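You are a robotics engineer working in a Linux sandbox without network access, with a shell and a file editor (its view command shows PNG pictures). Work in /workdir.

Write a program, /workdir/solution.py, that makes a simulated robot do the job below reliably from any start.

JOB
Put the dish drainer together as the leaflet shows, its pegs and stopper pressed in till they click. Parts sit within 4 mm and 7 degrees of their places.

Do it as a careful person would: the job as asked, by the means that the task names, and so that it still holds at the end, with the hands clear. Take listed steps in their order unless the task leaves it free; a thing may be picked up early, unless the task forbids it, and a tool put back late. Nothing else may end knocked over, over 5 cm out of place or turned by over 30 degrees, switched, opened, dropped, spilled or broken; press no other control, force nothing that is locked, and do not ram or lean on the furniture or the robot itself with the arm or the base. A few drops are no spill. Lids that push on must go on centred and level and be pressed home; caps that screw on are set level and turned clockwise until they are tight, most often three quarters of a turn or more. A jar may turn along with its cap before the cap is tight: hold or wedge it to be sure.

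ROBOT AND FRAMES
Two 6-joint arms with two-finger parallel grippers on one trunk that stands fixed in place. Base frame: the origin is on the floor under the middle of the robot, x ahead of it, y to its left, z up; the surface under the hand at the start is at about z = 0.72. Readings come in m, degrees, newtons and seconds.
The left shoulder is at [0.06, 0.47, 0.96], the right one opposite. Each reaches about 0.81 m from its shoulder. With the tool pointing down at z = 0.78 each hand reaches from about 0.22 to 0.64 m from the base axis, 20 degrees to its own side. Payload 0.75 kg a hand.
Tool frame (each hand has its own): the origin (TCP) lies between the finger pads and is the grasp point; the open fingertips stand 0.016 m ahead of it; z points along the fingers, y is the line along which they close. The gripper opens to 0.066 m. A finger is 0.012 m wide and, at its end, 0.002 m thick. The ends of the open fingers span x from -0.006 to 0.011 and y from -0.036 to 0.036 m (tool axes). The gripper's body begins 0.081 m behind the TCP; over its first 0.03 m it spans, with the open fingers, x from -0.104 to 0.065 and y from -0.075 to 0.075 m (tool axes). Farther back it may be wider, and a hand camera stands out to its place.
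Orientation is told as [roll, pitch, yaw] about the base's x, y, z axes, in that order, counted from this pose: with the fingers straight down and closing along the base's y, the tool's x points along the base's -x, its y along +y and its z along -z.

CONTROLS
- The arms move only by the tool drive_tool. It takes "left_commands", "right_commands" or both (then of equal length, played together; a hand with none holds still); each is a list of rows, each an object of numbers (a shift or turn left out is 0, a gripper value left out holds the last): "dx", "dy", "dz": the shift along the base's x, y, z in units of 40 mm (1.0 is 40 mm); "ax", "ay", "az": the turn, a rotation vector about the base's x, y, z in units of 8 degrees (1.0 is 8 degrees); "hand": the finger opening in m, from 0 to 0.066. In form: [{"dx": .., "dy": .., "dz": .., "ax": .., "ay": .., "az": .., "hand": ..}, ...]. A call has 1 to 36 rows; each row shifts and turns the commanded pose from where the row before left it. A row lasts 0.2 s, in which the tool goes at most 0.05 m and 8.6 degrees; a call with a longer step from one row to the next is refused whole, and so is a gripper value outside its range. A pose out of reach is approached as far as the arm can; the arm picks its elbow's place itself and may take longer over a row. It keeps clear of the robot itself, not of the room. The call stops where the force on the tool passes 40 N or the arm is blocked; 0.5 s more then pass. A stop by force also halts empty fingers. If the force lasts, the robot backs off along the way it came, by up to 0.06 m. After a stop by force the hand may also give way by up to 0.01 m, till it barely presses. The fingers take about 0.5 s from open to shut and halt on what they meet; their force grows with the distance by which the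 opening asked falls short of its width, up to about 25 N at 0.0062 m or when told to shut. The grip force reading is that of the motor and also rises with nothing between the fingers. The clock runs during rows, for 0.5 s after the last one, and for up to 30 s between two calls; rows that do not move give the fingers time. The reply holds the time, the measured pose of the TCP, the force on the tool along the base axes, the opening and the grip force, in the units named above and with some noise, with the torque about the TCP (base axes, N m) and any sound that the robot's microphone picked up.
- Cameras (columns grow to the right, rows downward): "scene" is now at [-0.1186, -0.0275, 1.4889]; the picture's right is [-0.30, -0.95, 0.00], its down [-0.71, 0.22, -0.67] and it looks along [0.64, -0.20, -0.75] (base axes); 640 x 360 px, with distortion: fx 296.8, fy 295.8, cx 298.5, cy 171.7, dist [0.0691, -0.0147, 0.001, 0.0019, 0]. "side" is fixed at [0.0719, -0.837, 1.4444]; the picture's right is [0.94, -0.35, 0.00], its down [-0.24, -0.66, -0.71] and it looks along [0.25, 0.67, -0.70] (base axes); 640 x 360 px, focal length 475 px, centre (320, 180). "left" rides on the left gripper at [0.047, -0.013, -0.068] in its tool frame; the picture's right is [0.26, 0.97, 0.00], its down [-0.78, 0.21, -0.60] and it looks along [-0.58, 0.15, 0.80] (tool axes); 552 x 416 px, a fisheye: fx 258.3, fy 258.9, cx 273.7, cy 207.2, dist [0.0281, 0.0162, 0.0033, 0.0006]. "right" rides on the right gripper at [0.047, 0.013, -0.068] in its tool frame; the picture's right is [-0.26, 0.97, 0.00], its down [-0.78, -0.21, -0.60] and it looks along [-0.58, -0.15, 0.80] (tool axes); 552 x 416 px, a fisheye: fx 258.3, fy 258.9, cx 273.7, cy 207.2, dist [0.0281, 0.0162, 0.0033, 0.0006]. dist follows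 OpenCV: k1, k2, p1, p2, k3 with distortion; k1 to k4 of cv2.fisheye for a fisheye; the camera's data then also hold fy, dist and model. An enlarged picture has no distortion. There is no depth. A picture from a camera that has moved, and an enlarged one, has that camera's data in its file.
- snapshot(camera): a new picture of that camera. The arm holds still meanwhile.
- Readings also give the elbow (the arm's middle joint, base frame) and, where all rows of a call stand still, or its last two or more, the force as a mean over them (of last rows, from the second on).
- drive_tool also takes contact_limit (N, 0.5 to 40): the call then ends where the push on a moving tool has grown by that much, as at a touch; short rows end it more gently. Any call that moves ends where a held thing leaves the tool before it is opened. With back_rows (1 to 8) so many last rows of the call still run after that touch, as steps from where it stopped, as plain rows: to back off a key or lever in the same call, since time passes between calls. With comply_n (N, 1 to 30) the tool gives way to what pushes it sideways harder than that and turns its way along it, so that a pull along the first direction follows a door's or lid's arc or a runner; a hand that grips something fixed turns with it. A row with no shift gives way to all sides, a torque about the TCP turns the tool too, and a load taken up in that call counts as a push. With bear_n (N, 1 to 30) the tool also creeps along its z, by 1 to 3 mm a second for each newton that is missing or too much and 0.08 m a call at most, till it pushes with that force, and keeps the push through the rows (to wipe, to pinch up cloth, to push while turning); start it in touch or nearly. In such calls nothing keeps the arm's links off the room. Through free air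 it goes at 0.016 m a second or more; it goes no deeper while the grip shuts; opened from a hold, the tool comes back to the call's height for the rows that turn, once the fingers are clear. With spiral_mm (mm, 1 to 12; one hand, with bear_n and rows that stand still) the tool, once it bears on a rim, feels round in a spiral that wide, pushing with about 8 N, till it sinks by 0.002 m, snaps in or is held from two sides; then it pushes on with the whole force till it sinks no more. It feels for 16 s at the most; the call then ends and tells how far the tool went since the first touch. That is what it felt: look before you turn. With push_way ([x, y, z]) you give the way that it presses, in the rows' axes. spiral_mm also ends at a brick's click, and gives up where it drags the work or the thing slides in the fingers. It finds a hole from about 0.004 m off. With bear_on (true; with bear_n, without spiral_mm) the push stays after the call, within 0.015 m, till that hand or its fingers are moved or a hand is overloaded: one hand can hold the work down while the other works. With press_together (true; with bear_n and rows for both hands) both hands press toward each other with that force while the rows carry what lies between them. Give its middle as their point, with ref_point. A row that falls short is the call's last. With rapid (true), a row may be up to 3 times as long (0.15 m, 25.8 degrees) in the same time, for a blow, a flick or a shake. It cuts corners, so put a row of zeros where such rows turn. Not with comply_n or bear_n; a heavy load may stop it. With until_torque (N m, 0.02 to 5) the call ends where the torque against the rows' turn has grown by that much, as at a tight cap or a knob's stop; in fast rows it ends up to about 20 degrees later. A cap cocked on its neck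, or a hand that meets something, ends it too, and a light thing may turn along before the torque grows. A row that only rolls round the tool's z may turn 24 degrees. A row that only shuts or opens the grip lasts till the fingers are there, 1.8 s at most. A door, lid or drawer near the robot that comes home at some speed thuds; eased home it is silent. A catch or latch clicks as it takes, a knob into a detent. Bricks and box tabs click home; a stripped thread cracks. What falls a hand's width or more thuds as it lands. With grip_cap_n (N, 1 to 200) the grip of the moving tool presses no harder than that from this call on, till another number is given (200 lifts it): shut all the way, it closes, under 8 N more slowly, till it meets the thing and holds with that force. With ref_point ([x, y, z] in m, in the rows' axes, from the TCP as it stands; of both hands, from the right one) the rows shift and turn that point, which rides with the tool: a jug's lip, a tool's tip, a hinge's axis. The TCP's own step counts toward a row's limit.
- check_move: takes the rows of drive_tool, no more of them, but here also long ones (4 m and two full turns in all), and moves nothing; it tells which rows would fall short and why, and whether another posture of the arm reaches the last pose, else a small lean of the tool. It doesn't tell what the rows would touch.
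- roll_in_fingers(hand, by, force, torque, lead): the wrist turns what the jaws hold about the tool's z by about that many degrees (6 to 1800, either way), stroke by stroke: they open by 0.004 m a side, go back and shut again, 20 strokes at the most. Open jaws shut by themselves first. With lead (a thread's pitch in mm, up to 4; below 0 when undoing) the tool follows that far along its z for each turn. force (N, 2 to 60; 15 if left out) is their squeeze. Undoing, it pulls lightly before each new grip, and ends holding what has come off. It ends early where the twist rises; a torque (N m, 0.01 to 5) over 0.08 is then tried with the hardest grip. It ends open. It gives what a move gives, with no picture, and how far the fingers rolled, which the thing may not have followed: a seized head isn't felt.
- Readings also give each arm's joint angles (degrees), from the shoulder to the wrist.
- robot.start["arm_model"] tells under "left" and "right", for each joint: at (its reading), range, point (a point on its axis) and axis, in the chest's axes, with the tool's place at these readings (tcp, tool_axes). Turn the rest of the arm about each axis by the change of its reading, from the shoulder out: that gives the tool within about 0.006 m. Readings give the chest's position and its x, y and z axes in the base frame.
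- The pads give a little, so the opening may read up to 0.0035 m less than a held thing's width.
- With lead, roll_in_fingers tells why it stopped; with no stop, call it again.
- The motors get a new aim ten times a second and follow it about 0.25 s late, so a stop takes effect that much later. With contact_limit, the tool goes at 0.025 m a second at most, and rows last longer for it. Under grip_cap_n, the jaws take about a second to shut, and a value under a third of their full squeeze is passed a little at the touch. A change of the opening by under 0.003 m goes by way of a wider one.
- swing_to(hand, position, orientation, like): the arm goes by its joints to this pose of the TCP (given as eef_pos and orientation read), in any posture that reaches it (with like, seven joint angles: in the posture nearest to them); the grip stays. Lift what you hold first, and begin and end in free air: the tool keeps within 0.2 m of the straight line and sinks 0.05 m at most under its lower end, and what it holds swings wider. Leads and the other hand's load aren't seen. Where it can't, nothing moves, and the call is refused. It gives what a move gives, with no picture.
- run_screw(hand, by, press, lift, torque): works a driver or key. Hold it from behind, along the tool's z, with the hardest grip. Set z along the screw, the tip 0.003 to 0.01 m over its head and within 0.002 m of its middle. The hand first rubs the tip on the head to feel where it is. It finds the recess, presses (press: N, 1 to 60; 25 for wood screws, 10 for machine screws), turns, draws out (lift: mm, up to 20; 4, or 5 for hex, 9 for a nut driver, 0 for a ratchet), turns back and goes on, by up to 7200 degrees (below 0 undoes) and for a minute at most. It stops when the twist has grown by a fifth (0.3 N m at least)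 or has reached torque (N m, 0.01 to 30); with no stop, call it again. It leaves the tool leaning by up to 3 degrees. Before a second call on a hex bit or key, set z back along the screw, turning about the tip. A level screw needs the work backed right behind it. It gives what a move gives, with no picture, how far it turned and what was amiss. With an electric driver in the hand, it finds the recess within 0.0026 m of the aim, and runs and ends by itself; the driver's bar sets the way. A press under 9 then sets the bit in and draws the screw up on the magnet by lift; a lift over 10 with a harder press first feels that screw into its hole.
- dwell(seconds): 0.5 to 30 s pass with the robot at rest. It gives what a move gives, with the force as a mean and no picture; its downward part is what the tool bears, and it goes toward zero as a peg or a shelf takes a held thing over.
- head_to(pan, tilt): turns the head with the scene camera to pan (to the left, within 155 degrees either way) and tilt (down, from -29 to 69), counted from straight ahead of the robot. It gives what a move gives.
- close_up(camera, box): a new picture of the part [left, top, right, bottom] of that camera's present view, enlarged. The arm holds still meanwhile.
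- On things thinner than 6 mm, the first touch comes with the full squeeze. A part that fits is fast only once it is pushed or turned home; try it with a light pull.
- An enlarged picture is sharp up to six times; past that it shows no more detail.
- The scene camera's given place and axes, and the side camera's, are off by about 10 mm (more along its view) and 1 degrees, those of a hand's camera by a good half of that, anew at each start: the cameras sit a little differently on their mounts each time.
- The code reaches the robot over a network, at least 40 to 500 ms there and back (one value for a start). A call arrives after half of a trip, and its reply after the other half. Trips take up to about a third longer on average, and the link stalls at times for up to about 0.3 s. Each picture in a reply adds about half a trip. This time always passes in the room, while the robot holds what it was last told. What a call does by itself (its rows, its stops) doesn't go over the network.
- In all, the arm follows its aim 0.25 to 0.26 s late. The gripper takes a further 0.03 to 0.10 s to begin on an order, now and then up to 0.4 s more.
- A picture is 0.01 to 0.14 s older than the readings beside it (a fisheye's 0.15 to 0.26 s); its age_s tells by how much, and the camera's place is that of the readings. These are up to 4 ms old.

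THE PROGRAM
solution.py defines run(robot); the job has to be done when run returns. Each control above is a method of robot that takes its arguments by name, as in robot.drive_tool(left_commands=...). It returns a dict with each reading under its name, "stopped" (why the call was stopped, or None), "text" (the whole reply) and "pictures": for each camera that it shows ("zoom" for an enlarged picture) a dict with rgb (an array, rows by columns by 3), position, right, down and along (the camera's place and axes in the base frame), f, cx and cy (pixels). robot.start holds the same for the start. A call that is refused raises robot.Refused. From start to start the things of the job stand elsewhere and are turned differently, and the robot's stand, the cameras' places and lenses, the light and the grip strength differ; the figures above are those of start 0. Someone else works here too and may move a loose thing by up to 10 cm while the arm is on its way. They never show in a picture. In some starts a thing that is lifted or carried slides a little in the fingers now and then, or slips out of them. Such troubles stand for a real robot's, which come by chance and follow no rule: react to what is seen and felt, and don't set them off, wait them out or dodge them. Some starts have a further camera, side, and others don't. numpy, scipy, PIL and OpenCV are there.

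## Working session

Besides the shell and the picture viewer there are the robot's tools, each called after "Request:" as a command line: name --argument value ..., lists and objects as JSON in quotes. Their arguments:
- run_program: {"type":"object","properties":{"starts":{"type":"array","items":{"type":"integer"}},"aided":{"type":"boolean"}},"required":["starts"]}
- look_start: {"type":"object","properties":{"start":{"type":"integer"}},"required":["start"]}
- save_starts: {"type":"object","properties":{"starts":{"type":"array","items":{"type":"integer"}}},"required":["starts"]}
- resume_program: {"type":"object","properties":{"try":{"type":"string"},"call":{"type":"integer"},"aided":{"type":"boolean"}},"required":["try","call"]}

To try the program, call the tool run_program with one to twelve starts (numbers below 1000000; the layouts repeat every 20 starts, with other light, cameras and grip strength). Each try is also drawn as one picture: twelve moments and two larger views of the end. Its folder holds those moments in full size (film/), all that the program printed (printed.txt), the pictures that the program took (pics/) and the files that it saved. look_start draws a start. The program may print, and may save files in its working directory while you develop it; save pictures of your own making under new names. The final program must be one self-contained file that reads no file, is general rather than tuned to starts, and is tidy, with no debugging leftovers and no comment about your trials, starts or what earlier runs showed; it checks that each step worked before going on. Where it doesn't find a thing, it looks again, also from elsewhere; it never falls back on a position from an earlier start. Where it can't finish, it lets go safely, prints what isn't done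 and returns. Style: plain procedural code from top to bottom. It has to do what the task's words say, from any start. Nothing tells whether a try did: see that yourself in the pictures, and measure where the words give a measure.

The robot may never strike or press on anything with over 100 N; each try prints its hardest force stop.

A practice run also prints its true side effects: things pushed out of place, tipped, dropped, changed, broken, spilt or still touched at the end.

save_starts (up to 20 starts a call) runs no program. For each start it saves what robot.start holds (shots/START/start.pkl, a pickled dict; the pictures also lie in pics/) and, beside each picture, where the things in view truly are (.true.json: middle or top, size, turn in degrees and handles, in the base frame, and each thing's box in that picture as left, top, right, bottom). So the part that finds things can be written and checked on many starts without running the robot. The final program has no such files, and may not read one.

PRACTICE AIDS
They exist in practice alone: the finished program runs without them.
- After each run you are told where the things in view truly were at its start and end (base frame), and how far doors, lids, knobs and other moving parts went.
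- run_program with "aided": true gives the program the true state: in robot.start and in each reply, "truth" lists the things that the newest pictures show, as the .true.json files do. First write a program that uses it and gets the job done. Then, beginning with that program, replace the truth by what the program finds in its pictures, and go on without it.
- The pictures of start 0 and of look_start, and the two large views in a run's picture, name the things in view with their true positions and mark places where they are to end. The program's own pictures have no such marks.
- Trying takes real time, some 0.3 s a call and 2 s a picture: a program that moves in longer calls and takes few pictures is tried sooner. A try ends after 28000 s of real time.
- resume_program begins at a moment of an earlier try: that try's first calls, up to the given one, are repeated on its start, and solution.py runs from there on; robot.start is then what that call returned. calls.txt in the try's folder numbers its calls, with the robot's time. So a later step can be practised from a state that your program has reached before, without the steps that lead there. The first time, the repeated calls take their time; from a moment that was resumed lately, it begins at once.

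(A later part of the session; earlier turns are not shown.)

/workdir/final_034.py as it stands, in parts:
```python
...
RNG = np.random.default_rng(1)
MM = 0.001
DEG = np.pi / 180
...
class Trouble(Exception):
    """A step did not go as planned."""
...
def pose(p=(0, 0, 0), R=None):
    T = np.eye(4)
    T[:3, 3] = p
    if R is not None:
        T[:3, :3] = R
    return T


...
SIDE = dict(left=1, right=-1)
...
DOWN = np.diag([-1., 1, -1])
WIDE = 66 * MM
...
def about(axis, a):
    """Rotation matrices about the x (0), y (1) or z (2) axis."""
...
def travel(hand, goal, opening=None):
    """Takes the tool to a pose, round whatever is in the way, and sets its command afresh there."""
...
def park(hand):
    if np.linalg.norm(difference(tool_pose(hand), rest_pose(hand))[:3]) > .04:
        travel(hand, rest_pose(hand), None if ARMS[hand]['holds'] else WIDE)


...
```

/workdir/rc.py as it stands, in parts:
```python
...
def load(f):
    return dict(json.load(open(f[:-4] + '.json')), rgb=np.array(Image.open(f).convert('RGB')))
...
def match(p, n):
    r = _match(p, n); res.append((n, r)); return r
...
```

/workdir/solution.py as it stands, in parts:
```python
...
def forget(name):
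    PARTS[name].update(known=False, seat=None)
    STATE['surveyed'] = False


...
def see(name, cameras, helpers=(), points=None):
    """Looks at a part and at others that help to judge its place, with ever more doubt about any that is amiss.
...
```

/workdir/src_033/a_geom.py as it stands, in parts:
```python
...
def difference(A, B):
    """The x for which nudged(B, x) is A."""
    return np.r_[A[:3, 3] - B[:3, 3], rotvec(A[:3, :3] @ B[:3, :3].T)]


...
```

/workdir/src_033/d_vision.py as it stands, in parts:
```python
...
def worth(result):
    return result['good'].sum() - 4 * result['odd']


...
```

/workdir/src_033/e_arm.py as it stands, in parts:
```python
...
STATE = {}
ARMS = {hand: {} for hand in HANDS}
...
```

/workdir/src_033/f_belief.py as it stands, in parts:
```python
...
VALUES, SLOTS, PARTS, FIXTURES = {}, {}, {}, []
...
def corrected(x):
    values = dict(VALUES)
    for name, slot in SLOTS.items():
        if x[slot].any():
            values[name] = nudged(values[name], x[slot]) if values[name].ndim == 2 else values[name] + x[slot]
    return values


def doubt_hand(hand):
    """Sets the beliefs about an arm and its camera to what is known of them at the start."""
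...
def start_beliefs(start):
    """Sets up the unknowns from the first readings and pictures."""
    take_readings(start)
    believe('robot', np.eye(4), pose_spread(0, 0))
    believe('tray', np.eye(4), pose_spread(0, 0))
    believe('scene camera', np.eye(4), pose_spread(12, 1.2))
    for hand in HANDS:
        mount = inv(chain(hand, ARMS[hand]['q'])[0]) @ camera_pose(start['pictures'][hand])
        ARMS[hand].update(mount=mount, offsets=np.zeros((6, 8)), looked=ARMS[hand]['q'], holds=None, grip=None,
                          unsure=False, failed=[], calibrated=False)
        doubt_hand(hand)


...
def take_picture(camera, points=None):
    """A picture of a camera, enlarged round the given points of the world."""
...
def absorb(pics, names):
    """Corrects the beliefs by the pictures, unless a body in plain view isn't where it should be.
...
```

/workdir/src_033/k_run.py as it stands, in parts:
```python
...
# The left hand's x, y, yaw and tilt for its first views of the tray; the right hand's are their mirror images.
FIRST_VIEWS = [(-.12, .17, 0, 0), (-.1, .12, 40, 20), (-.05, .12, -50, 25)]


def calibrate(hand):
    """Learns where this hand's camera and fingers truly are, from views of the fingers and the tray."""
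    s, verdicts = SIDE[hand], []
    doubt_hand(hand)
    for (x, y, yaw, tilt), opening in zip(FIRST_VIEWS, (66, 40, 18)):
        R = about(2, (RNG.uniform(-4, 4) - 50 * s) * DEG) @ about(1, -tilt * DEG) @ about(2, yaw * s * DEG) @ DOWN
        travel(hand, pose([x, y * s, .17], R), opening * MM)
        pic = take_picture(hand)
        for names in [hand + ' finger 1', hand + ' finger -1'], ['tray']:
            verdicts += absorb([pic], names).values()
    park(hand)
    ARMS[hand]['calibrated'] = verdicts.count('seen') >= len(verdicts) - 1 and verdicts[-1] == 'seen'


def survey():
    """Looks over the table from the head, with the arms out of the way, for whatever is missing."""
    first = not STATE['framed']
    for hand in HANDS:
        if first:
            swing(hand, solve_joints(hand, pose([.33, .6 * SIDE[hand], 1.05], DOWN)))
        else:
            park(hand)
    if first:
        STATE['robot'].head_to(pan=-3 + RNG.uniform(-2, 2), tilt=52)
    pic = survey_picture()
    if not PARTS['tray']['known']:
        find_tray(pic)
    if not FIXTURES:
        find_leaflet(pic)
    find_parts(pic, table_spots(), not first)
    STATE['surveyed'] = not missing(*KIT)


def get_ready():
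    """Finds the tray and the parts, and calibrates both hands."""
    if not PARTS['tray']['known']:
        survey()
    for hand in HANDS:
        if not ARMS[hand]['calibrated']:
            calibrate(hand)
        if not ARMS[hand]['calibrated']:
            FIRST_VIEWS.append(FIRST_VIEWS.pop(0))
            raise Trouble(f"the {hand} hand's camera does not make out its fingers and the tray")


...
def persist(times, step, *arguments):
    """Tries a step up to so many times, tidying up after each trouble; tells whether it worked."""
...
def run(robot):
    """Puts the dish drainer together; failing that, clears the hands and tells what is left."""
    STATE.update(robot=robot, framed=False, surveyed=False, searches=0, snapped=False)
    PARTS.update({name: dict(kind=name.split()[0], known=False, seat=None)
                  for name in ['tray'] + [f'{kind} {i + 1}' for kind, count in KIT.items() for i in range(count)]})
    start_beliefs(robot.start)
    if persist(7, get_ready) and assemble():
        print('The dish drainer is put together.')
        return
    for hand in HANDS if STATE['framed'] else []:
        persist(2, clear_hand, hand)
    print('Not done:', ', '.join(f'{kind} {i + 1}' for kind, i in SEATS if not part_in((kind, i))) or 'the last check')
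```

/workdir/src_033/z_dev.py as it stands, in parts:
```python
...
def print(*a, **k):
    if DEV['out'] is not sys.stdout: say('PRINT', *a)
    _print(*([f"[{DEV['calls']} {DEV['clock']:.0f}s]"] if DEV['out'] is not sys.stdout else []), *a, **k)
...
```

View /tmp/rc.png

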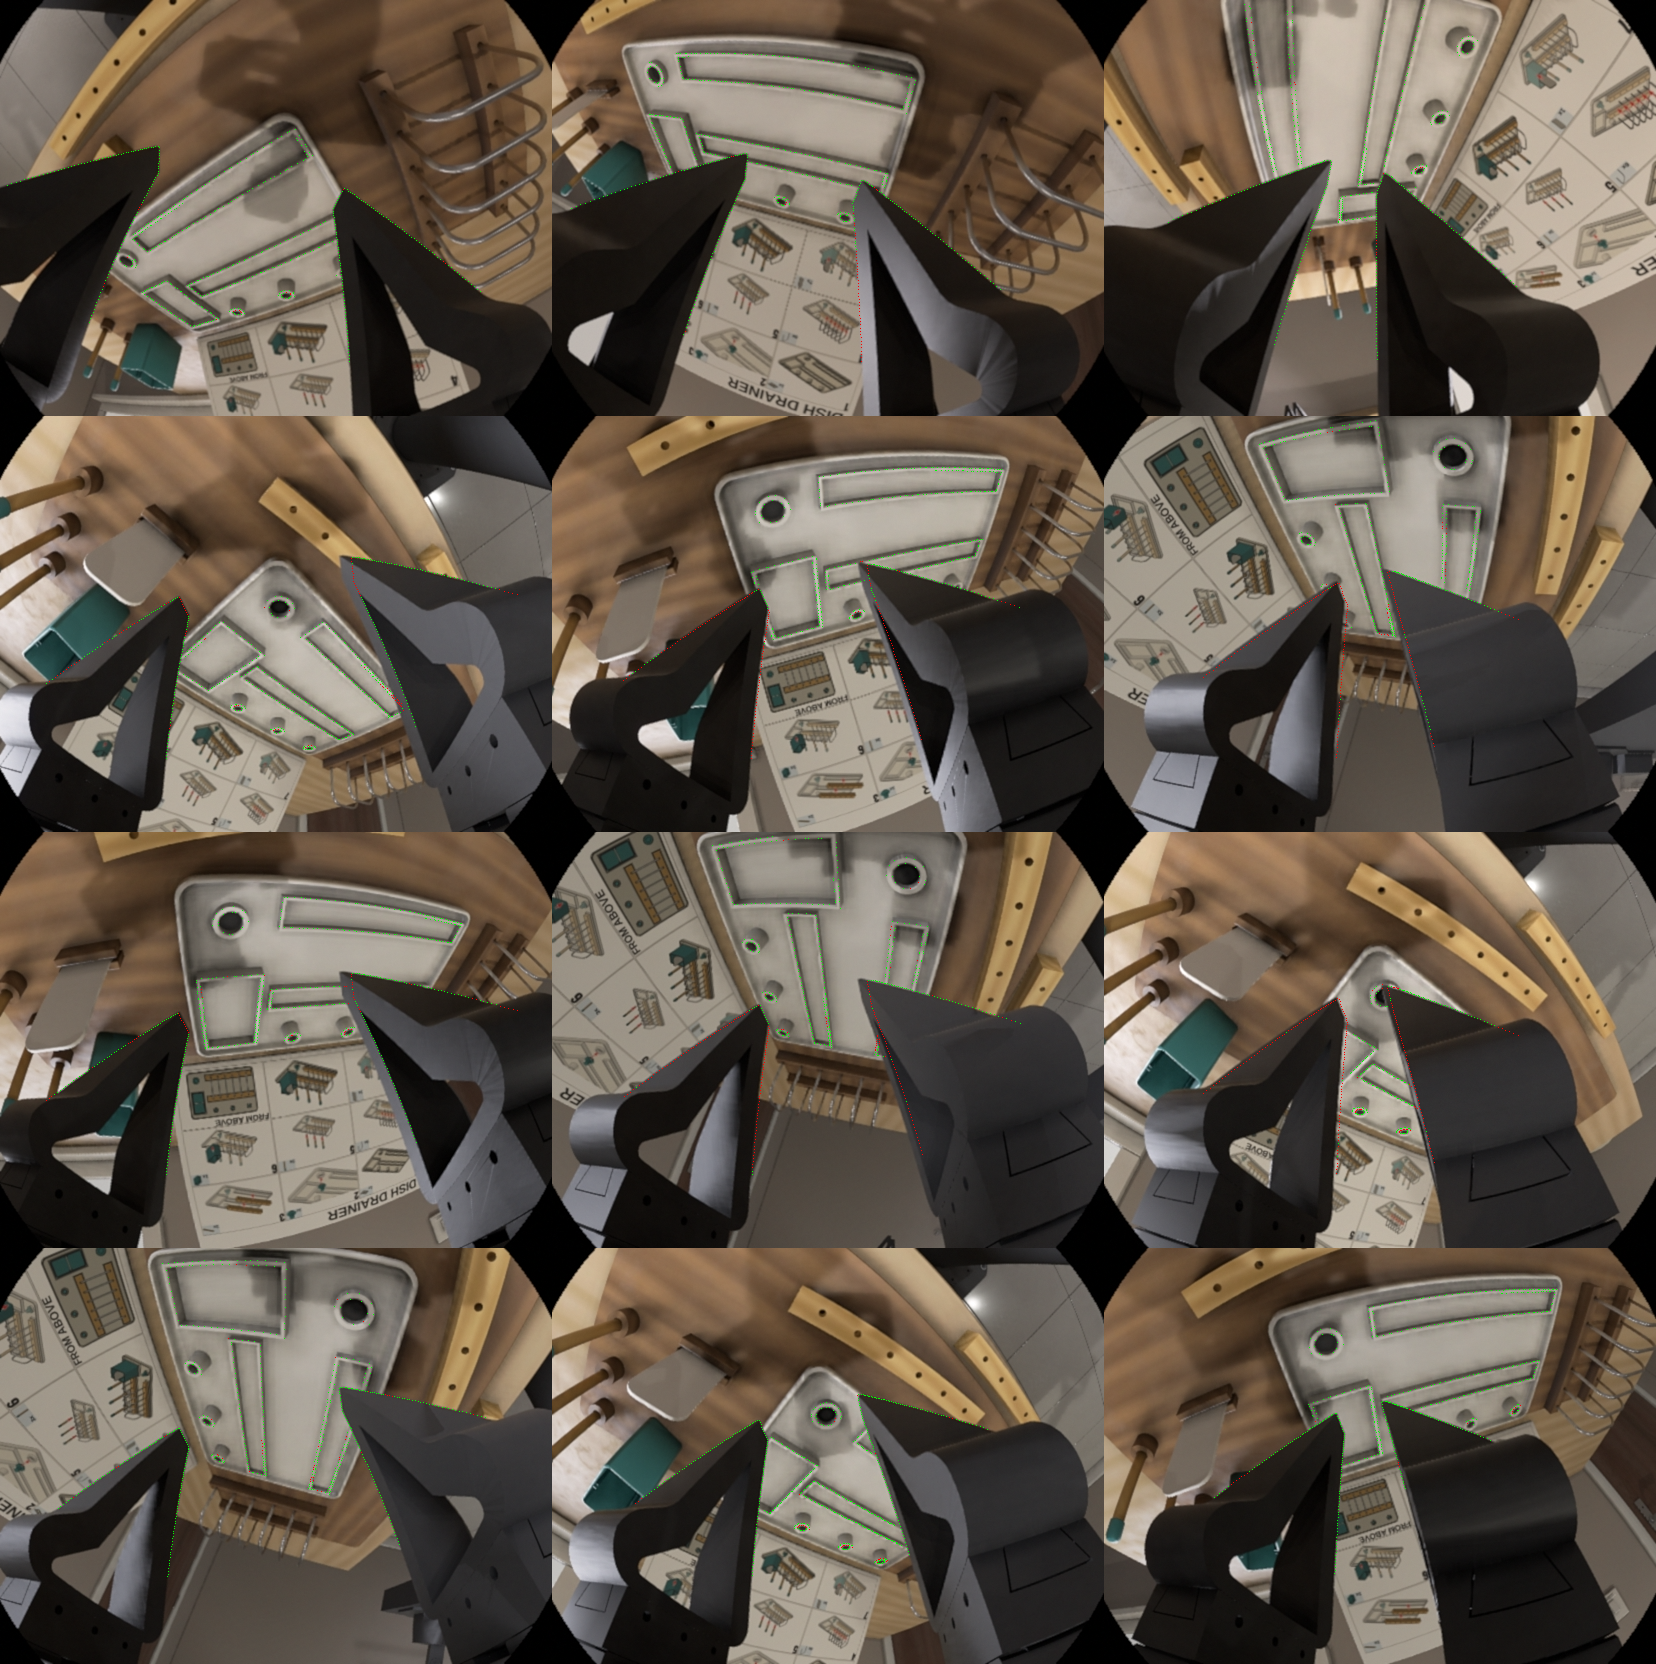

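```bash
cd /workdir && ls shots | wc -l && ls shots | tr '\n' ' ' && nproc && free -g | head -2 && cat > ff.py <<'EOF'
"""first finger fit on start pictures, several seeds"""
import sys, glob, pickle, importlib, os
os.environ['OMP_NUM_THREADS'] = os.environ['OPENBLAS_NUM_THREADS'] = '1'
import numpy as np
from multiprocessing import Pool
S = importlib.import_module(sys.argv[1])
S.cv2.setNumThreads(1)
np.set_printoptions(precision=1, suppress=True, linewidth=200)
def one(start):
    st = pickle.load(open(f'shots/{start}/start.pkl', 'rb'))
    class R: pass
    R.start = st
    S.STATE.update(robot=R, framed=False, surveyed=False, searches=0, snapped=False, head=np.eye(4))
    S.PARTS.update({n: dict(kind=n.split()[0], known=False, seat=None) for n in ['tray']})
    S.start_beliefs(st)
    out = []
    for h in S.HANDS:
        p = dict(st['pictures'][h], camera=h); rows = []
        for k in range(6):
            S.doubt_hand(h)
            r = S.match([p], [h + ' finger 1', h + ' finger -1'])
            rows.append((S.worth(r), S.difference(S.corrected(r['x'])[h + ' camera'], S.ARMS[h]['mount'])[:3] / S.MM))
        w, b = max(rows, key=lambda r: r[0])
        bad = sum(np.linalg.norm(x - b) > 1.5 for _, x in rows)
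        out.append((start, h, bad, round(w), b, [round(r[0]) for r in rows]))
    return out
starts = sys.argv[2:] or sorted(os.listdir('shots'), key=int)
with Pool(os.cpu_count()) as P: res = sum(P.map(one, starts), [])
for r in res:
    if r[2] or r[3] < 190: print(*r)
print(len(res), 'hands; wrong share', sum(r[2] for r in res) / 6 / len(res), 'sd', np.std([r[4] for r in res], 0), 'max', np.abs([r[4] for r in res]).max(0))
EOF
time python3 ff.py final_034
```

```text
27
0 1 10 11 12 13 14 15 16 17 18 19 2 220 222 227 236 3 4 5 505 522 6 7 8 9 906 2
               total        used        free      shared  buff/cache   available
Mem:               3           0           3           0           0           3
8 right 1 225 [-0.5  1.7 -4.5] [225, 195, 225, 225, 225, 225]
12 right 1 203 [-6.1  3.4  3.6] [203, 203, 203, 186, 203, 203]
17 right 1 221 [-1.6  7.  -6.1] [221, 221, 221, 221, 221, 202]
906 left 0 180 [-0.   8.1  7.4] [180, 180, 180, 180, 180, 180]
54 hands; wrong share 0.009259259259259259 sd [4.8 3.3 5.3] max [13.4  8.1 18.5]
real	0m10.750s
user	0m17.040s
sys	0m0.112s
```

```bash
cd /workdir && ls -d runs/*/pics | wc -l && cat > ff2.py <<'EOF'
"""each calibration picture as a first view"""
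import sys, glob, pickle, importlib, os, json
os.environ['OMP_NUM_THREADS'] = os.environ['OPENBLAS_NUM_THREADS'] = '1'
import numpy as np
from PIL import Image
from multiprocessing import Pool
S = importlib.import_module(sys.argv[1])
S.cv2.setNumThreads(1)
np.set_printoptions(precision=1, suppress=True, linewidth=200)
st = pickle.load(open('shots/0/start.pkl', 'rb'))
def load(f): return dict(json.load(open(f[:-4] + '.json')), rgb=np.array(Image.open(f).convert('RGB')))
def one(run):
    class R: pass
    R.start = st
    S.STATE.update(robot=R, framed=False, surveyed=False, searches=0, snapped=False, head=np.eye(4))
    S.PARTS.update({n: dict(kind=n.split()[0], known=False, seat=None) for n in ['tray']})
    S.start_beliefs(st)
    files = sorted(glob.glob(f'{run}/*.png'), key=lambda f: int(os.path.basename(f).split('_')[0]))
    files = [f for f in files if not os.path.basename(f).startswith('000')]
    rest = []
    for f in files[12:]:
        if 'zoom' in f: break
        rest.append(f)
    out = []
    for h in S.HANDS:
        fs = [f for f in rest if h in os.path.basename(f)]
        if len(fs) % 3 or not fs: continue
        rows = []
        for i, f in enumerate(fs):
            S.doubt_hand(h); S.ARMS[h]['opening'] = (66, 40, 18)[i % 3] * S.MM
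            r = S.match([dict(load(f), camera=h)], [h + ' finger 1', h + ' finger -1'])
            rows.append((S.worth(r), S.corrected(r['x'])[h + ' camera'][:3, 3] / S.MM))
        b = max(rows, key=lambda r: r[0])[1]
        out.append((run.split('/')[1], h, np.array([np.linalg.norm(x - b) for _, x in rows]), [round(w) for w, _ in rows]))
    return out
runs = sorted(r for r in glob.glob('runs/*/pics') if r.split('/')[1][:3] >= '026')
with Pool(2) as P: res = sum(P.map(one, runs), [])
for r in res:
    if r[2].max() > 1.2: print(*r)
print(len(res), 'wrong share by opening', np.mean([r[2][:3] > 1.5 for r in res], 0).round(3).tolist())
EOF
time python3 ff2.py final_034; grep -l "make out" runs/*/printed.txt | xargs grep -c "make out"
```

```text
24
033_start802 left [0.  0.2 5.6] [222, 215, 196]
033_start803 left [0.2 0.  8.6] [231, 232, 190]
033_start804 left [0.  0.4 1.4] [226, 213, 212]
033_start807 right [1.5 5.9 0. ] [222, 204, 229]
033_start809 left [0.  0.2 8.8] [228, 213, 176]
033_start810 left [0.  5.6 1.7] [231, 188, 206]
033_start812 left [0.2 0.  7.4] [236, 236, 193]
033_start814 left [ 0.   0.3 10.3] [230, 225, 197]
033_start814 right [0.  5.5 0.9] [235, 214, 223]
033_start818 left [ 0.2  0.  11.5] [228, 232, 194]
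033_start818 right [0.  0.2 1.4] [235, 229, 226]
033_start824 left [0.3 0.  9.7] [215, 217, 197]
034_start904 left [1.6 1.7 0. ] [234, 227, 237]
034_start906 right [7.8 6.2 0.4 7.9 0.5 1.2 0.2 0.  0.9] [181, 193, 219, 197, 224, 207, 227, 233, 206]
034_start912 left [0.3 0.  2.7] [231, 234, 205]
034_start915 left [0.  0.2 1.2] [236, 229, 217]
034_start916 left [0.  0.3 1.8] [235, 235, 200]
034_start917 left [0.  0.2 8.8] [243, 240, 198]
034_start917 right [0.2 0.  7.8] [220, 223, 195]
034_start919 left [0.  0.2 6.9] [231, 227, 195]
48 wrong share by opening [0.062, 0.104, 0.271]
runs/026_start407/printed.txt:2
runs/034_start906/printed.txt:2
real	0m7.122s
user	0m11.096s
sys	0m0.180s
```

```bash
cd /workdir && cat > ff3.py <<'EOF'
"""all orders of the three finger views: accepted? how far off?"""
import sys, glob, pickle, importlib, os, json, itertools
os.environ['OMP_NUM_THREADS'] = os.environ['OPENBLAS_NUM_THREADS'] = '1'
import numpy as np
from PIL import Image
from multiprocessing import Pool
S = importlib.import_module(sys.argv[1])
S.cv2.setNumThreads(1)
np.set_printoptions(precision=1, suppress=True, linewidth=200)
st = pickle.load(open('shots/0/start.pkl', 'rb'))
def load(f): return dict(json.load(open(f[:-4] + '.json')), rgb=np.array(Image.open(f).convert('RGB')))
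def one(run):
    class R: pass
    R.start = st
    S.STATE.update(robot=R, framed=False, surveyed=False, searches=0, snapped=False, head=np.eye(4))
    S.PARTS.update({n: dict(kind=n.split()[0], known=False, seat=None) for n in ['tray']})
    S.start_beliefs(st)
    files = sorted(glob.glob(f'{run}/*.png'), key=lambda f: int(os.path.basename(f).split('_')[0]))
    files = [f for f in files if not os.path.basename(f).startswith('000')]
    rest = []
    for f in files[12:]:
        if 'zoom' in f: break
        rest.append(f)
    out = []
    for h in S.HANDS:
        fs = [f for f in rest if h in os.path.basename(f)]
        if len(fs) % 3 or not fs: continue
        rows = []
        for a in range(0, len(fs), 3):
            pics = [dict(load(f), camera=h) for f in fs[a:a + 3]]
            for order in itertools.permutations(range(3)):
                S.doubt_hand(h); v = []
                for i in order:
                    S.ARMS[h]['opening'] = (66, 40, 18)[i] * S.MM
                    v += S.absorb([pics[i]], [h + ' finger 1', h + ' finger -1']).values()
                rows.append((a, order, v.count('seen') >= 5, S.VALUES[h + ' camera'][:3, 3] / S.MM))
        b = np.median([r[3] for r in rows if r[2]], 0)
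        out += [(run.split('/')[1], h, a, o, ok, round(float(np.linalg.norm(x - b)), 1)) for a, o, ok, x in rows]
    return out
runs = sorted(glob.glob('runs/*/pics'))
with Pool(2) as P: res = sum(P.map(one, runs), [])
for o in itertools.permutations(range(3)):
    rs = [r for r in res if r[3] == o]
    print(o, 'rejected', sum(not r[4] for r in rs), 'of', len(rs), 'worst accepted', sorted((r[5] for r in rs if r[4]))[-4:])
for r in res:
    if (r[4] and r[5] > 1) or '906' in r[0] and r[1] == 'right': print(*r)
EOF
time python3 ff3.py final_034
```

```text
(0, 1, 2) rejected 2 of 50 worst accepted [0.1, 0.1, 0.2, 0.2]
(0, 2, 1) rejected 2 of 50 worst accepted [0.1, 0.2, 0.2, 0.3]
(1, 0, 2) rejected 4 of 50 worst accepted [0.1, 0.1, 0.1, 0.2]
(1, 2, 0) rejected 5 of 50 worst accepted [0.1, 0.1, 0.1, 4.6]
(2, 0, 1) rejected 9 of 50 worst accepted [0.3, 0.3, 0.3, 1.6]
(2, 1, 0) rejected 10 of 50 worst accepted [0.2, 0.2, 0.2, 0.3]
033_start814 right 0 (2, 0, 1) True 1.6
034_start900 right 0 (1, 2, 0) True 4.6
034_start906 right 0 (0, 1, 2) False 7.9
034_start906 right 0 (0, 2, 1) False 7.9
034_start906 right 0 (1, 0, 2) False 6.3
034_start906 right 0 (1, 2, 0) False 6.3
034_start906 right 0 (2, 0, 1) True 0.1
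034_start906 right 0 (2, 1, 0) True 0.1
034_start906 right 3 (0, 1, 2) False 8.1
034_start906 right 3 (0, 2, 1) False 8.1
034_start906 right 3 (1, 0, 2) True 0.1
034_start906 right 3 (1, 2, 0) True 0.1
034_start906 right 3 (2, 0, 1) True 0.0
034_start906 right 3 (2, 1, 0) True 0.0
034_start906 right 6 (0, 1, 2) True 0.1
034_start906 right 6 (0, 2, 1) True 0.3
034_start906 right 6 (1, 0, 2) True 0.1
034_start906 right 6 (1, 2, 0) True 0.1
034_start906 right 6 (2, 0, 1) True 0.3
034_start906 right 6 (2, 1, 0) True 0.1
real	0m25.440s
user	0m45.566s
sys	0m0.217s
```

```bash
cd /workdir && python3 - <<'EOF'
import re
p='src/k_run.py'; s=open(p).read()
old=s[s.index("FIRST_VIEWS = ["):s.index("def survey():")]
new='''FIRST_VIEWS = [(-.12, .17, 0, 0), (-.1, .12, 40, 20), (-.05, .12, -50, 25)]
FIRST_OPENINGS = [WIDE, 40 * MM, 18 * MM]


def calibrate(hand):
    """Learns where this hand's camera and fingers truly are, from views of the fingers and the tray.

    Glare on a finger can mislead the first fit, so each further attempt begins with another view or opening."""
    arm, s, verdicts = ARMS[hand], SIDE[hand], []
    views, openings = np.roll(FIRST_VIEWS, -arm['attempts'], 0), np.roll(FIRST_OPENINGS, -(arm['attempts'] // 3))
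    arm['attempts'] += 1
    doubt_hand(hand)
    for (x, y, yaw, tilt), opening in zip(views, openings):
        R = about(2, (RNG.uniform(-4, 4) - 50 * s) * DEG) @ about(1, -tilt * DEG) @ about(2, yaw * s * DEG) @ DOWN
        travel(hand, pose([x, y * s, .17], R), opening)
        pic = take_picture(hand)
        for names in [hand + ' finger 1', hand + ' finger -1'], ['tray']:
            verdicts += absorb([pic], names).values()
    park(hand)
    arm['calibrated'] = verdicts.count('seen') >= len(verdicts) - 1 and verdicts[-1] == 'seen'
    if not arm['calibrated']:
        raise Trouble(f"the {hand} hand's camera does not make out its fingers and the tray")


'''
s=s.replace(old,new)
old='''        if not ARMS[hand]['calibrated']:
            FIRST_VIEWS.append(FIRST_VIEWS.pop(0))
            raise Trouble(f"the {hand} hand's camera does not make out its fingers and the tray")
'''
assert old in s; s=s.replace(old,'')
assert 'persist(7, get_ready)' in s; s=s.replace('persist(7, get_ready)','persist(12, get_ready)')
open(p,'w').write(s)
p='src/f_belief.py'; s=open(p).read()
assert 'calibrated=False)' in s; s=s.replace('calibrated=False)','calibrated=False, attempts=0)')
open(p,'w').write(s)
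EOF
cat src/[a-k]_*.py > final_035.py && diff final_034.py final_035.py; awk 'length>120' final_035.py | wc -l; python3 -m pyflakes final_035.py 2>&1 | head; cat dry.py | head -60
```

```text
868c868
<                           unsure=False, failed=[], calibrated=False)
---
>                           unsure=False, failed=[], calibrated=False, attempts=0)
2263a2264
> FIRST_OPENINGS = [WIDE, 40 * MM, 18 * MM]
2267,2268c2268,2273
<     """Learns where this hand's camera and fingers truly are, from views of the fingers and the tray."""
<     s, verdicts = SIDE[hand], []
---
>     """Learns where this hand's camera and fingers truly are, from views of the fingers and the tray.
> 
>     Glare on a finger can mislead the first fit, so each further attempt begins with another view or opening."""
>     arm, s, verdicts = ARMS[hand], SIDE[hand], []
>     views, openings = np.roll(FIRST_VIEWS, -arm['attempts'], 0), np.roll(FIRST_OPENINGS, -(arm['attempts'] // 3))
>     arm['attempts'] += 1
2270c2275
<     for (x, y, yaw, tilt), opening in zip(FIRST_VIEWS, (66, 40, 18)):
---
>     for (x, y, yaw, tilt), opening in zip(views, openings):
2272c2277
<         travel(hand, pose([x, y * s, .17], R), opening * MM)
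---
>         travel(hand, pose([x, y * s, .17], R), opening)
2277c2282,2284
<     ARMS[hand]['calibrated'] = verdicts.count('seen') >= len(verdicts) - 1 and verdicts[-1] == 'seen'
---
>     arm['calibrated'] = verdicts.count('seen') >= len(verdicts) - 1 and verdicts[-1] == 'seen'
>     if not arm['calibrated']:
>         raise Trouble(f"the {hand} hand's camera does not make out its fingers and the tray")
2306,2308d2312
<         if not ARMS[hand]['calibrated']:
<             FIRST_VIEWS.append(FIRST_VIEWS.pop(0))
<             raise Trouble(f"the {hand} hand's camera does not make out its fingers and the tray")
2494c2498
<     if persist(7, get_ready) and assemble():
---
>     if persist(12, get_ready) and assemble():
0
python3.13: No module named pyflakes
# python dry.py layouts... : whole program against an ideal robot, to catch logic and planning errors
from simstart import *
import simstart,io,contextlib
G=vars(simstart)
class Mock:
    class Refused(Exception): pass
    def __init__(s):
        s.q={h:ARMS[h]['q'].copy() for h in HANDS};s.cmd={h:chain(h,s.q[h]+lead(h,s.q[h],0))[0] for h in HANDS};s.w={h:.066 for h in HANDS};s.t=0;s.start={}
        for h in HANDS: ARMS[h].update(aim=s.cmd[h].copy())
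    def reply(s,heard=None):
        r=dict(stopped=None,heard=heard,clock=s.t)
        for h in HANDS:
            T=chain(h,s.q[h])[0];R=T[:3,:3]@DOWN;q=s.q[h].copy();q[[0,3,5]]*=-SIDE[h]
            r.update({h+'_eef_pos':T[:3,3],h+'_orientation':np.degrees([np.arctan2(R[2,1],R[2,2]),-np.arcsin(R[2,0]),np.arctan2(R[1,0],R[0,0])]),h+'_joint angles':np.degrees(np.insert(q,2,0)),h+'_gripper_width':s.w[h],h+'_contact_force':0})
        return r
    def drive_tool(s,**kw):
        (k,rows),=kw.items();h=k.split('_')[0];heard=None;s.t+=.2*len(rows)+1
        for r in rows:
            d=np.array([r.get(a,0) for a in('dx','dy','dz','ax','ay','az')])*np.r_[[.04]*3,[8*DEG]*3]
            s.cmd[h]=nudged(s.cmd[h],d);a=solve_joints(h,s.cmd[h])
            if abs(a-s.q[h]).max()>.5: say('!!JUMP',h,(a/DEG).round(),(s.q[h]/DEG).round())
            s.q[h]=np.clip(s.q[h],a-lead(h,a,1),a-lead(h,a,-1))
            if 'hand' in r: s.w[h]=r['hand'] if r['hand'] else ARMS[h]['grip']['width']-.001
        ARMS[h]['q']=s.q[h]
        n,seat=ARMS[h]['holds'],DEV.get('seat')
        if n and seat and kind_of(n)==seat[0]:
            m=misfit(n,seat)
            if abs(m[:,:2]).max()<.02 and m[:,2].max()<DEPTHS[seat[0]]-.001 and 'hand' not in rows[0]:
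                s.q[h]=joints_for(h,tool_over(n,seat,max(0,m[:,2].mean())));heard='snap' if seat[0] in ROUND and m[0,2]<0 else None
        cl=obstacles(h,n,'tray') ;g=gap_between(moving_bodies(h,s.q[h],s.w[h])[2:4],cl)
        if g<.002: say('!!NEAR',h,round(g*1000,1))
        return s.reply(heard)
    def swing_to(s,**k): raise s.Refused('swing')
def dry(i):
    if os.path.exists(f'worlds/{i}.pkl'): devload(pickle.load(open(f'worlds/{i}.pkl','rb')))
    else: offline(i);PARTS['tray']=dict(kind='tray',known=True,seat=None)
    if not any(b is LEAFLET for b,_ in FIXTURES): FIXTURES.append((LEAFLET,pose([.155,{2:.03,12:.027,19:-.063}.get(i,-.02),TABLE],rot(EY*28*DEG))))
    STATE.update(framed=True,surveyed=True,searches=0,snapped=False)
    for h in HANDS: ARMS[h].update(failed=[],holds=None,grip=None,unsure=False,calibrated=True,opening=.066)
    for v in REFUTED.values(): v.clear()
    DEV.update(calls=0,pics=0,clock=0,log=[],out=open(f'/tmp/dry{i}.txt','w'));STATE['robot']=Spy(Mock())
    def tp(c,p=None): DEV['pics']+=1
    def sv():
        for h in HANDS: park(h)
        for p in PARTS.values(): p['known']=True
        STATE['surveyed']=True
    G.update(holes_off=lambda *a:0,take_picture=tp,absorb=lambda p,n:dict.fromkeys(n,'seen'),survey=sv)
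    t0=time.time();o=io.StringIO()
    with contextlib.redirect_stdout(o): ok=assemble()
    L=open(f'/tmp/dry{i}.txt').read()
    _p(i,ok,DEV['calls'],'calls',DEV['pics'],'pics',round(DEV['clock']),'s; cpu',round(time.time()-t0),{k:L.count(k) for k in('HANDOVER','PUTDOWN','JUMP','NEAR','DRAW') if k in L},o.getvalue().replace('\n','; ')[:600],flush=True)
_p=G['_print']
for i in sys.argv[1:]: dry(int(i))
```

```bash
cd /workdir && python3 - <<'EOF'
p='src/k_run.py'; s=open(p).read()
old='''    if not arm['calibrated']:
        raise Trouble('''
new='''    if not arm['calibrated']:
        if not see('tray', ['scene']):
            forget('tray')
        raise Trouble('''
assert old in s; s=s.replace(old,new); open(p,'w').write(s)
EOF
cat src/[a-k]_*.py > final_035.py && grep -n -A4 "^def forget" final_035.py && cat src/*.py > solution.py && cat >> solution.py <<'EOF'
DEV['cap'] = 480
_cal = calibrate
def calibrate(hand):
    global absorb
    real = absorb; k = ARMS[hand]['attempts']
    def fake(pics, names):
        v = real(pics, names)
        if hand == 'right' and k < 7 and 'finger' in names[0]: return dict.fromkeys(v, 'amiss')
        if hand == 'right' and k == 1 and pics[0]['camera'] == 'scene': return dict.fromkeys(v, 'amiss')
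        return v
    absorb = fake
    try: _cal(hand)
    finally: absorb = real; say('CAL', hand, k, VALUES[hand + ' camera'][:3, 3] / MM)
EOF
python3 -c "import ast;ast.parse(open('/workdir/solution.py').read())"
```

```text
1254:def forget(name):
1255-    PARTS[name].update(known=False, seat=None)
1256-    STATE['surveyed'] = False
1257-
1258-
```

Request:
run_program --starts '[906]'

```text
start 906: the program ran to its end; ended at 484 s after 237 calls; force stops 0; side effects: none; picture: runs/036_start906/film.png
truly, at the start (base frame, m): bamboo rail middle [0.307, 0.07, 0.732], turned -87.0 degrees; bamboo rail middle [0.376, -0.078, 0.742], turned 98.0 degrees; plate hoop middle [0.452, 0.3, 0.779], turned -90.0 degrees; plate hoop middle [0.49, 0.3, 0.779], turned -90.0 degrees; plate hoop middle [0.528, 0.3, 0.779], turned -90.0 degrees; plate hoop middle [0.566, 0.3, 0.779], turned -90.0 degrees; plate hoop middle [0.604, 0.3, 0.779], turned -90.0 degrees; plate hoop middle [0.642, 0.3, 0.779], turned -90.0 degrees; cutlery cup middle [0.642, -0.248, 0.777], turned -108.0 degrees; cup divider middle [0.485, -0.225, 0.786], turned -90.0 degrees; glass peg middle [0.62, -0.325, 0.792], turned -90.0 degrees; glass peg middle [0.56, -0.325, 0.792], turned -90.0 degrees; glass peg middle [0.5, -0.325, 0.792], turned -90.0 degrees; drain stopper middle [0.313, -0.236, 0.734], turned 2.0 degrees; oak work board middle [0.495, 0.02, 0.735], turned -90.0 degrees; drainer base middle [0.535, 0.02, 0.742], turned -90.0 degrees
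truly, at the end (base frame, m): bamboo rail middle [0.307, 0.07, 0.732], turned -87.0 degrees; bamboo rail middle [0.457, 0.061, 0.747], turned 90.0 degrees; plate hoop middle [0.452, 0.3, 0.779], turned -90.0 degrees; plate hoop middle [0.49, 0.3, 0.779], turned -90.0 degrees; plate hoop middle [0.528, 0.3, 0.779], turned -90.0 degrees; plate hoop middle [0.566, 0.3, 0.779], turned -90.0 degrees; plate hoop middle [0.604, 0.3, 0.779], turned -90.0 degrees; plate hoop middle [0.642, 0.3, 0.779], turned -90.0 degrees; cutlery cup middle [0.642, -0.248, 0.777], turned -108.0 degrees; cup divider middle [0.485, -0.225, 0.786], turned -90.0 degrees; glass peg middle [0.62, -0.325, 0.792], turned -90.0 degrees; glass peg middle [0.56, -0.325, 0.792], turned -90.0 degrees; glass peg middle [0.5, -0.325, 0.792], turned -90.0 degrees; drain stopper middle [0.465, -0.096, 0.751], turned 33.0 degrees; oak work board middle [0.495, 0.02, 0.735], turned -90.0 degrees; drainer base middle [0.535, 0.02, 0.742], turned -90.0 degrees
[38 78s] Trouble: the right hand's camera does not make out its fingers and the tray
[50 105s] Trouble: the right hand's camera does not make out its fingers and the tray
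[74 140s] Trouble: the right hand's camera does not make out its fingers and the tray
[86 168s] Trouble: the right hand's camera does not make out its fingers and the tray
[98 195s] Trouble: the right hand's camera does not make out its fingers and the tray
[110 223s] Trouble: the right hand's camera does not make out its fingers and the tray
[122 250s] Trouble: the right hand's camera does not make out its fingers and the tray
[141 289s] Trouble: the stopper 1 is not where it was
[237 484s] ne 2387, in advance
    return pick_up(*choose_pickup(seat))
  File "solution.py", line 2043, in pick_up
    see_loose(name, [hand])
    ~~~~~~~~~^^^^^^^^^^^^^^
  File "solution.py", line 1980, in see_loose
    if not see(name, cameras, helpers):
           ~~~^^^^^^^^^^^^^^^^^^^^^^^^
  File "solution.py", line 1948, in see
    pics = [take_picture(camera, corners(name, 25 * MM) if points is None else points) for camera in cameras]
            ~~~~~~~~~~~~^^^^^^^^^^^^^^^^^^^^^^^^^^^^^^^^^^^^^^^^^^^^^^^^^^^^^^^^^^^^^^
  File "solution.py", line 969, in take_picture
    pic = STATE['robot'].snapshot(camera=camera)['pictures'][camera]
          ~~~~~~~~~~~~~~~~~~~~~~~^^^^^^^^^^^^^^^
  File "solution.py", line 2516, in f
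    if DEV['clock'] > DEV.get('cap', 2300): raise RuntimeError('time cap')
                                            ^^^^^^^^^^^^^^^^^^^^^^^^^^^^^^
RuntimeError: time cap

[237 484s] cpu 31
```

```bash
cd /workdir && grep -E "CAL|survey|s:tray|SEATED|HEARD" runs/036_start906/out.txt | cut -c1-200 | head -40; cp final_035.py solution.py && cmp solution.py <(cat src/[a-k]_*.py) && echo final && df -h . | tail -1
```

```text
[15 7s] survey 1
[15 7s] L1 s:tray=346/350 odd 2.3   0.0s
[15 7s] surveyed; missing []
[26 51s] CAL left 0 [ 48.15  -4.82 -60.64]
[38 78s] L14 s:tray=347/350 odd 0.3   0.1s
[38 78s] CAL right 0 [ 45.48  13.65 -67.36]
[50 105s] L21 s:tray=347/350 odd 0.2   0.1s
[50 105s] L22 s:tray=347/350 odd 0.1   0.0s
[50 105s] L23 s:tray=347/350 odd 0.1   0.0s
[50 105s] L24 s:tray=347/350 odd 0.1   0.0s
[50 105s] CAL right 1 [ 45.52  13.61 -66.64]
[62 105s] survey 2
[62 105s] L25 s:tray=345/350 odd 0.1   0.0s
[62 105s] surveyed; missing []
[74 140s] L32 s:tray=347/350 odd 0.3   0.1s
[74 140s] CAL right 2 [ 46.93  18.06 -73.  ]
[86 168s] L39 s:tray=347/350 odd 0.1   0.1s
[86 168s] CAL right 3 [ 47.18  17.85 -73.42]
[98 195s] L46 s:tray=347/350 odd 0.1   0.1s
[98 195s] CAL right 4 [ 45.64  14.99 -67.72]
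[110 223s] L53 s:tray=347/350 odd 0.0   0.1s
[110 223s] CAL right 5 [ 46.96  18.12 -73.1 ]
[122 250s] L60 s:tray=347/350 odd 0.0   0.1s
[122 250s] CAL right 6 [ 46.98  17.96 -73.14]
[133 278s] CAL right 7 [ 46.92  17.92 -72.97]
[160 303s] survey 3
[160 303s] surveyed; missing []
[178 355s] L82 r:tray=63/80 r:stopper1=56/57 s:tray=231/350 s:stopper1=53/68 l:tray=102/154 l:stopper1=94/113 odd 3.1 l6.9mm/2.00 r2.0mm/0.52  0.3s
[182 362s] L83 r:tray=34/47 r:stopper1=55/57 s:tray=192/333 s:stopper1=42/51 l:tray=85/187 l:stopper1=91/105 odd 1.8 l1.6mm/0.25 r0.4mm/0.19  0.6s
[185 374s] drive_tool HEARD snap STOPPED None
[188 380s] SEATED stopper 1 [0. 0. 0.] tilt [0. 0.] tray [0.1 0.1] -0.0
[212 438s] L91 l:tray=106/138 l:rail1=268/273 s:tray=313/350 s:rail1=253/254 r:tray=210/301 r:rail1=280/288 odd 3.8 l1.1mm/0.55 r6.5mm/1.53  0.3s
[216 444s] L92 l:tray=87/130 l:rail1=267/273 s:tray=249/350 s:rail1=251/254 r:tray=155/288 r:rail1=273/287 odd 1.2 l0.2mm/0.05 r0.5mm/0.11  0.3s
[223 458s] L93 l:tray=101/182 l:rail1=260/273 s:tray=218/350 s:rail1=129/137 r:tray=163/304 r:rail1=153/158 odd 1.5 l0.6mm/0.14 r0.1mm/0.07  0.3s
[228 465s] L94 l:tray=207/342 l:rail1=278/292 s:tray=253/350 s:rail1=216/223 r:tray=181/335 r:rail1=199/204 odd 1.5 l0.9mm/0.03 r0.1mm/0.02  0.3s
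[228 465s] SEATED rail 1 [-0.2  0.7 -0.5 -0.6  0.7 -0.4] tilt [-0.4  0. ] tray [0.2 0.3] 0.0
final
/dev/vda        252G  6.9G   75G   9% /
```

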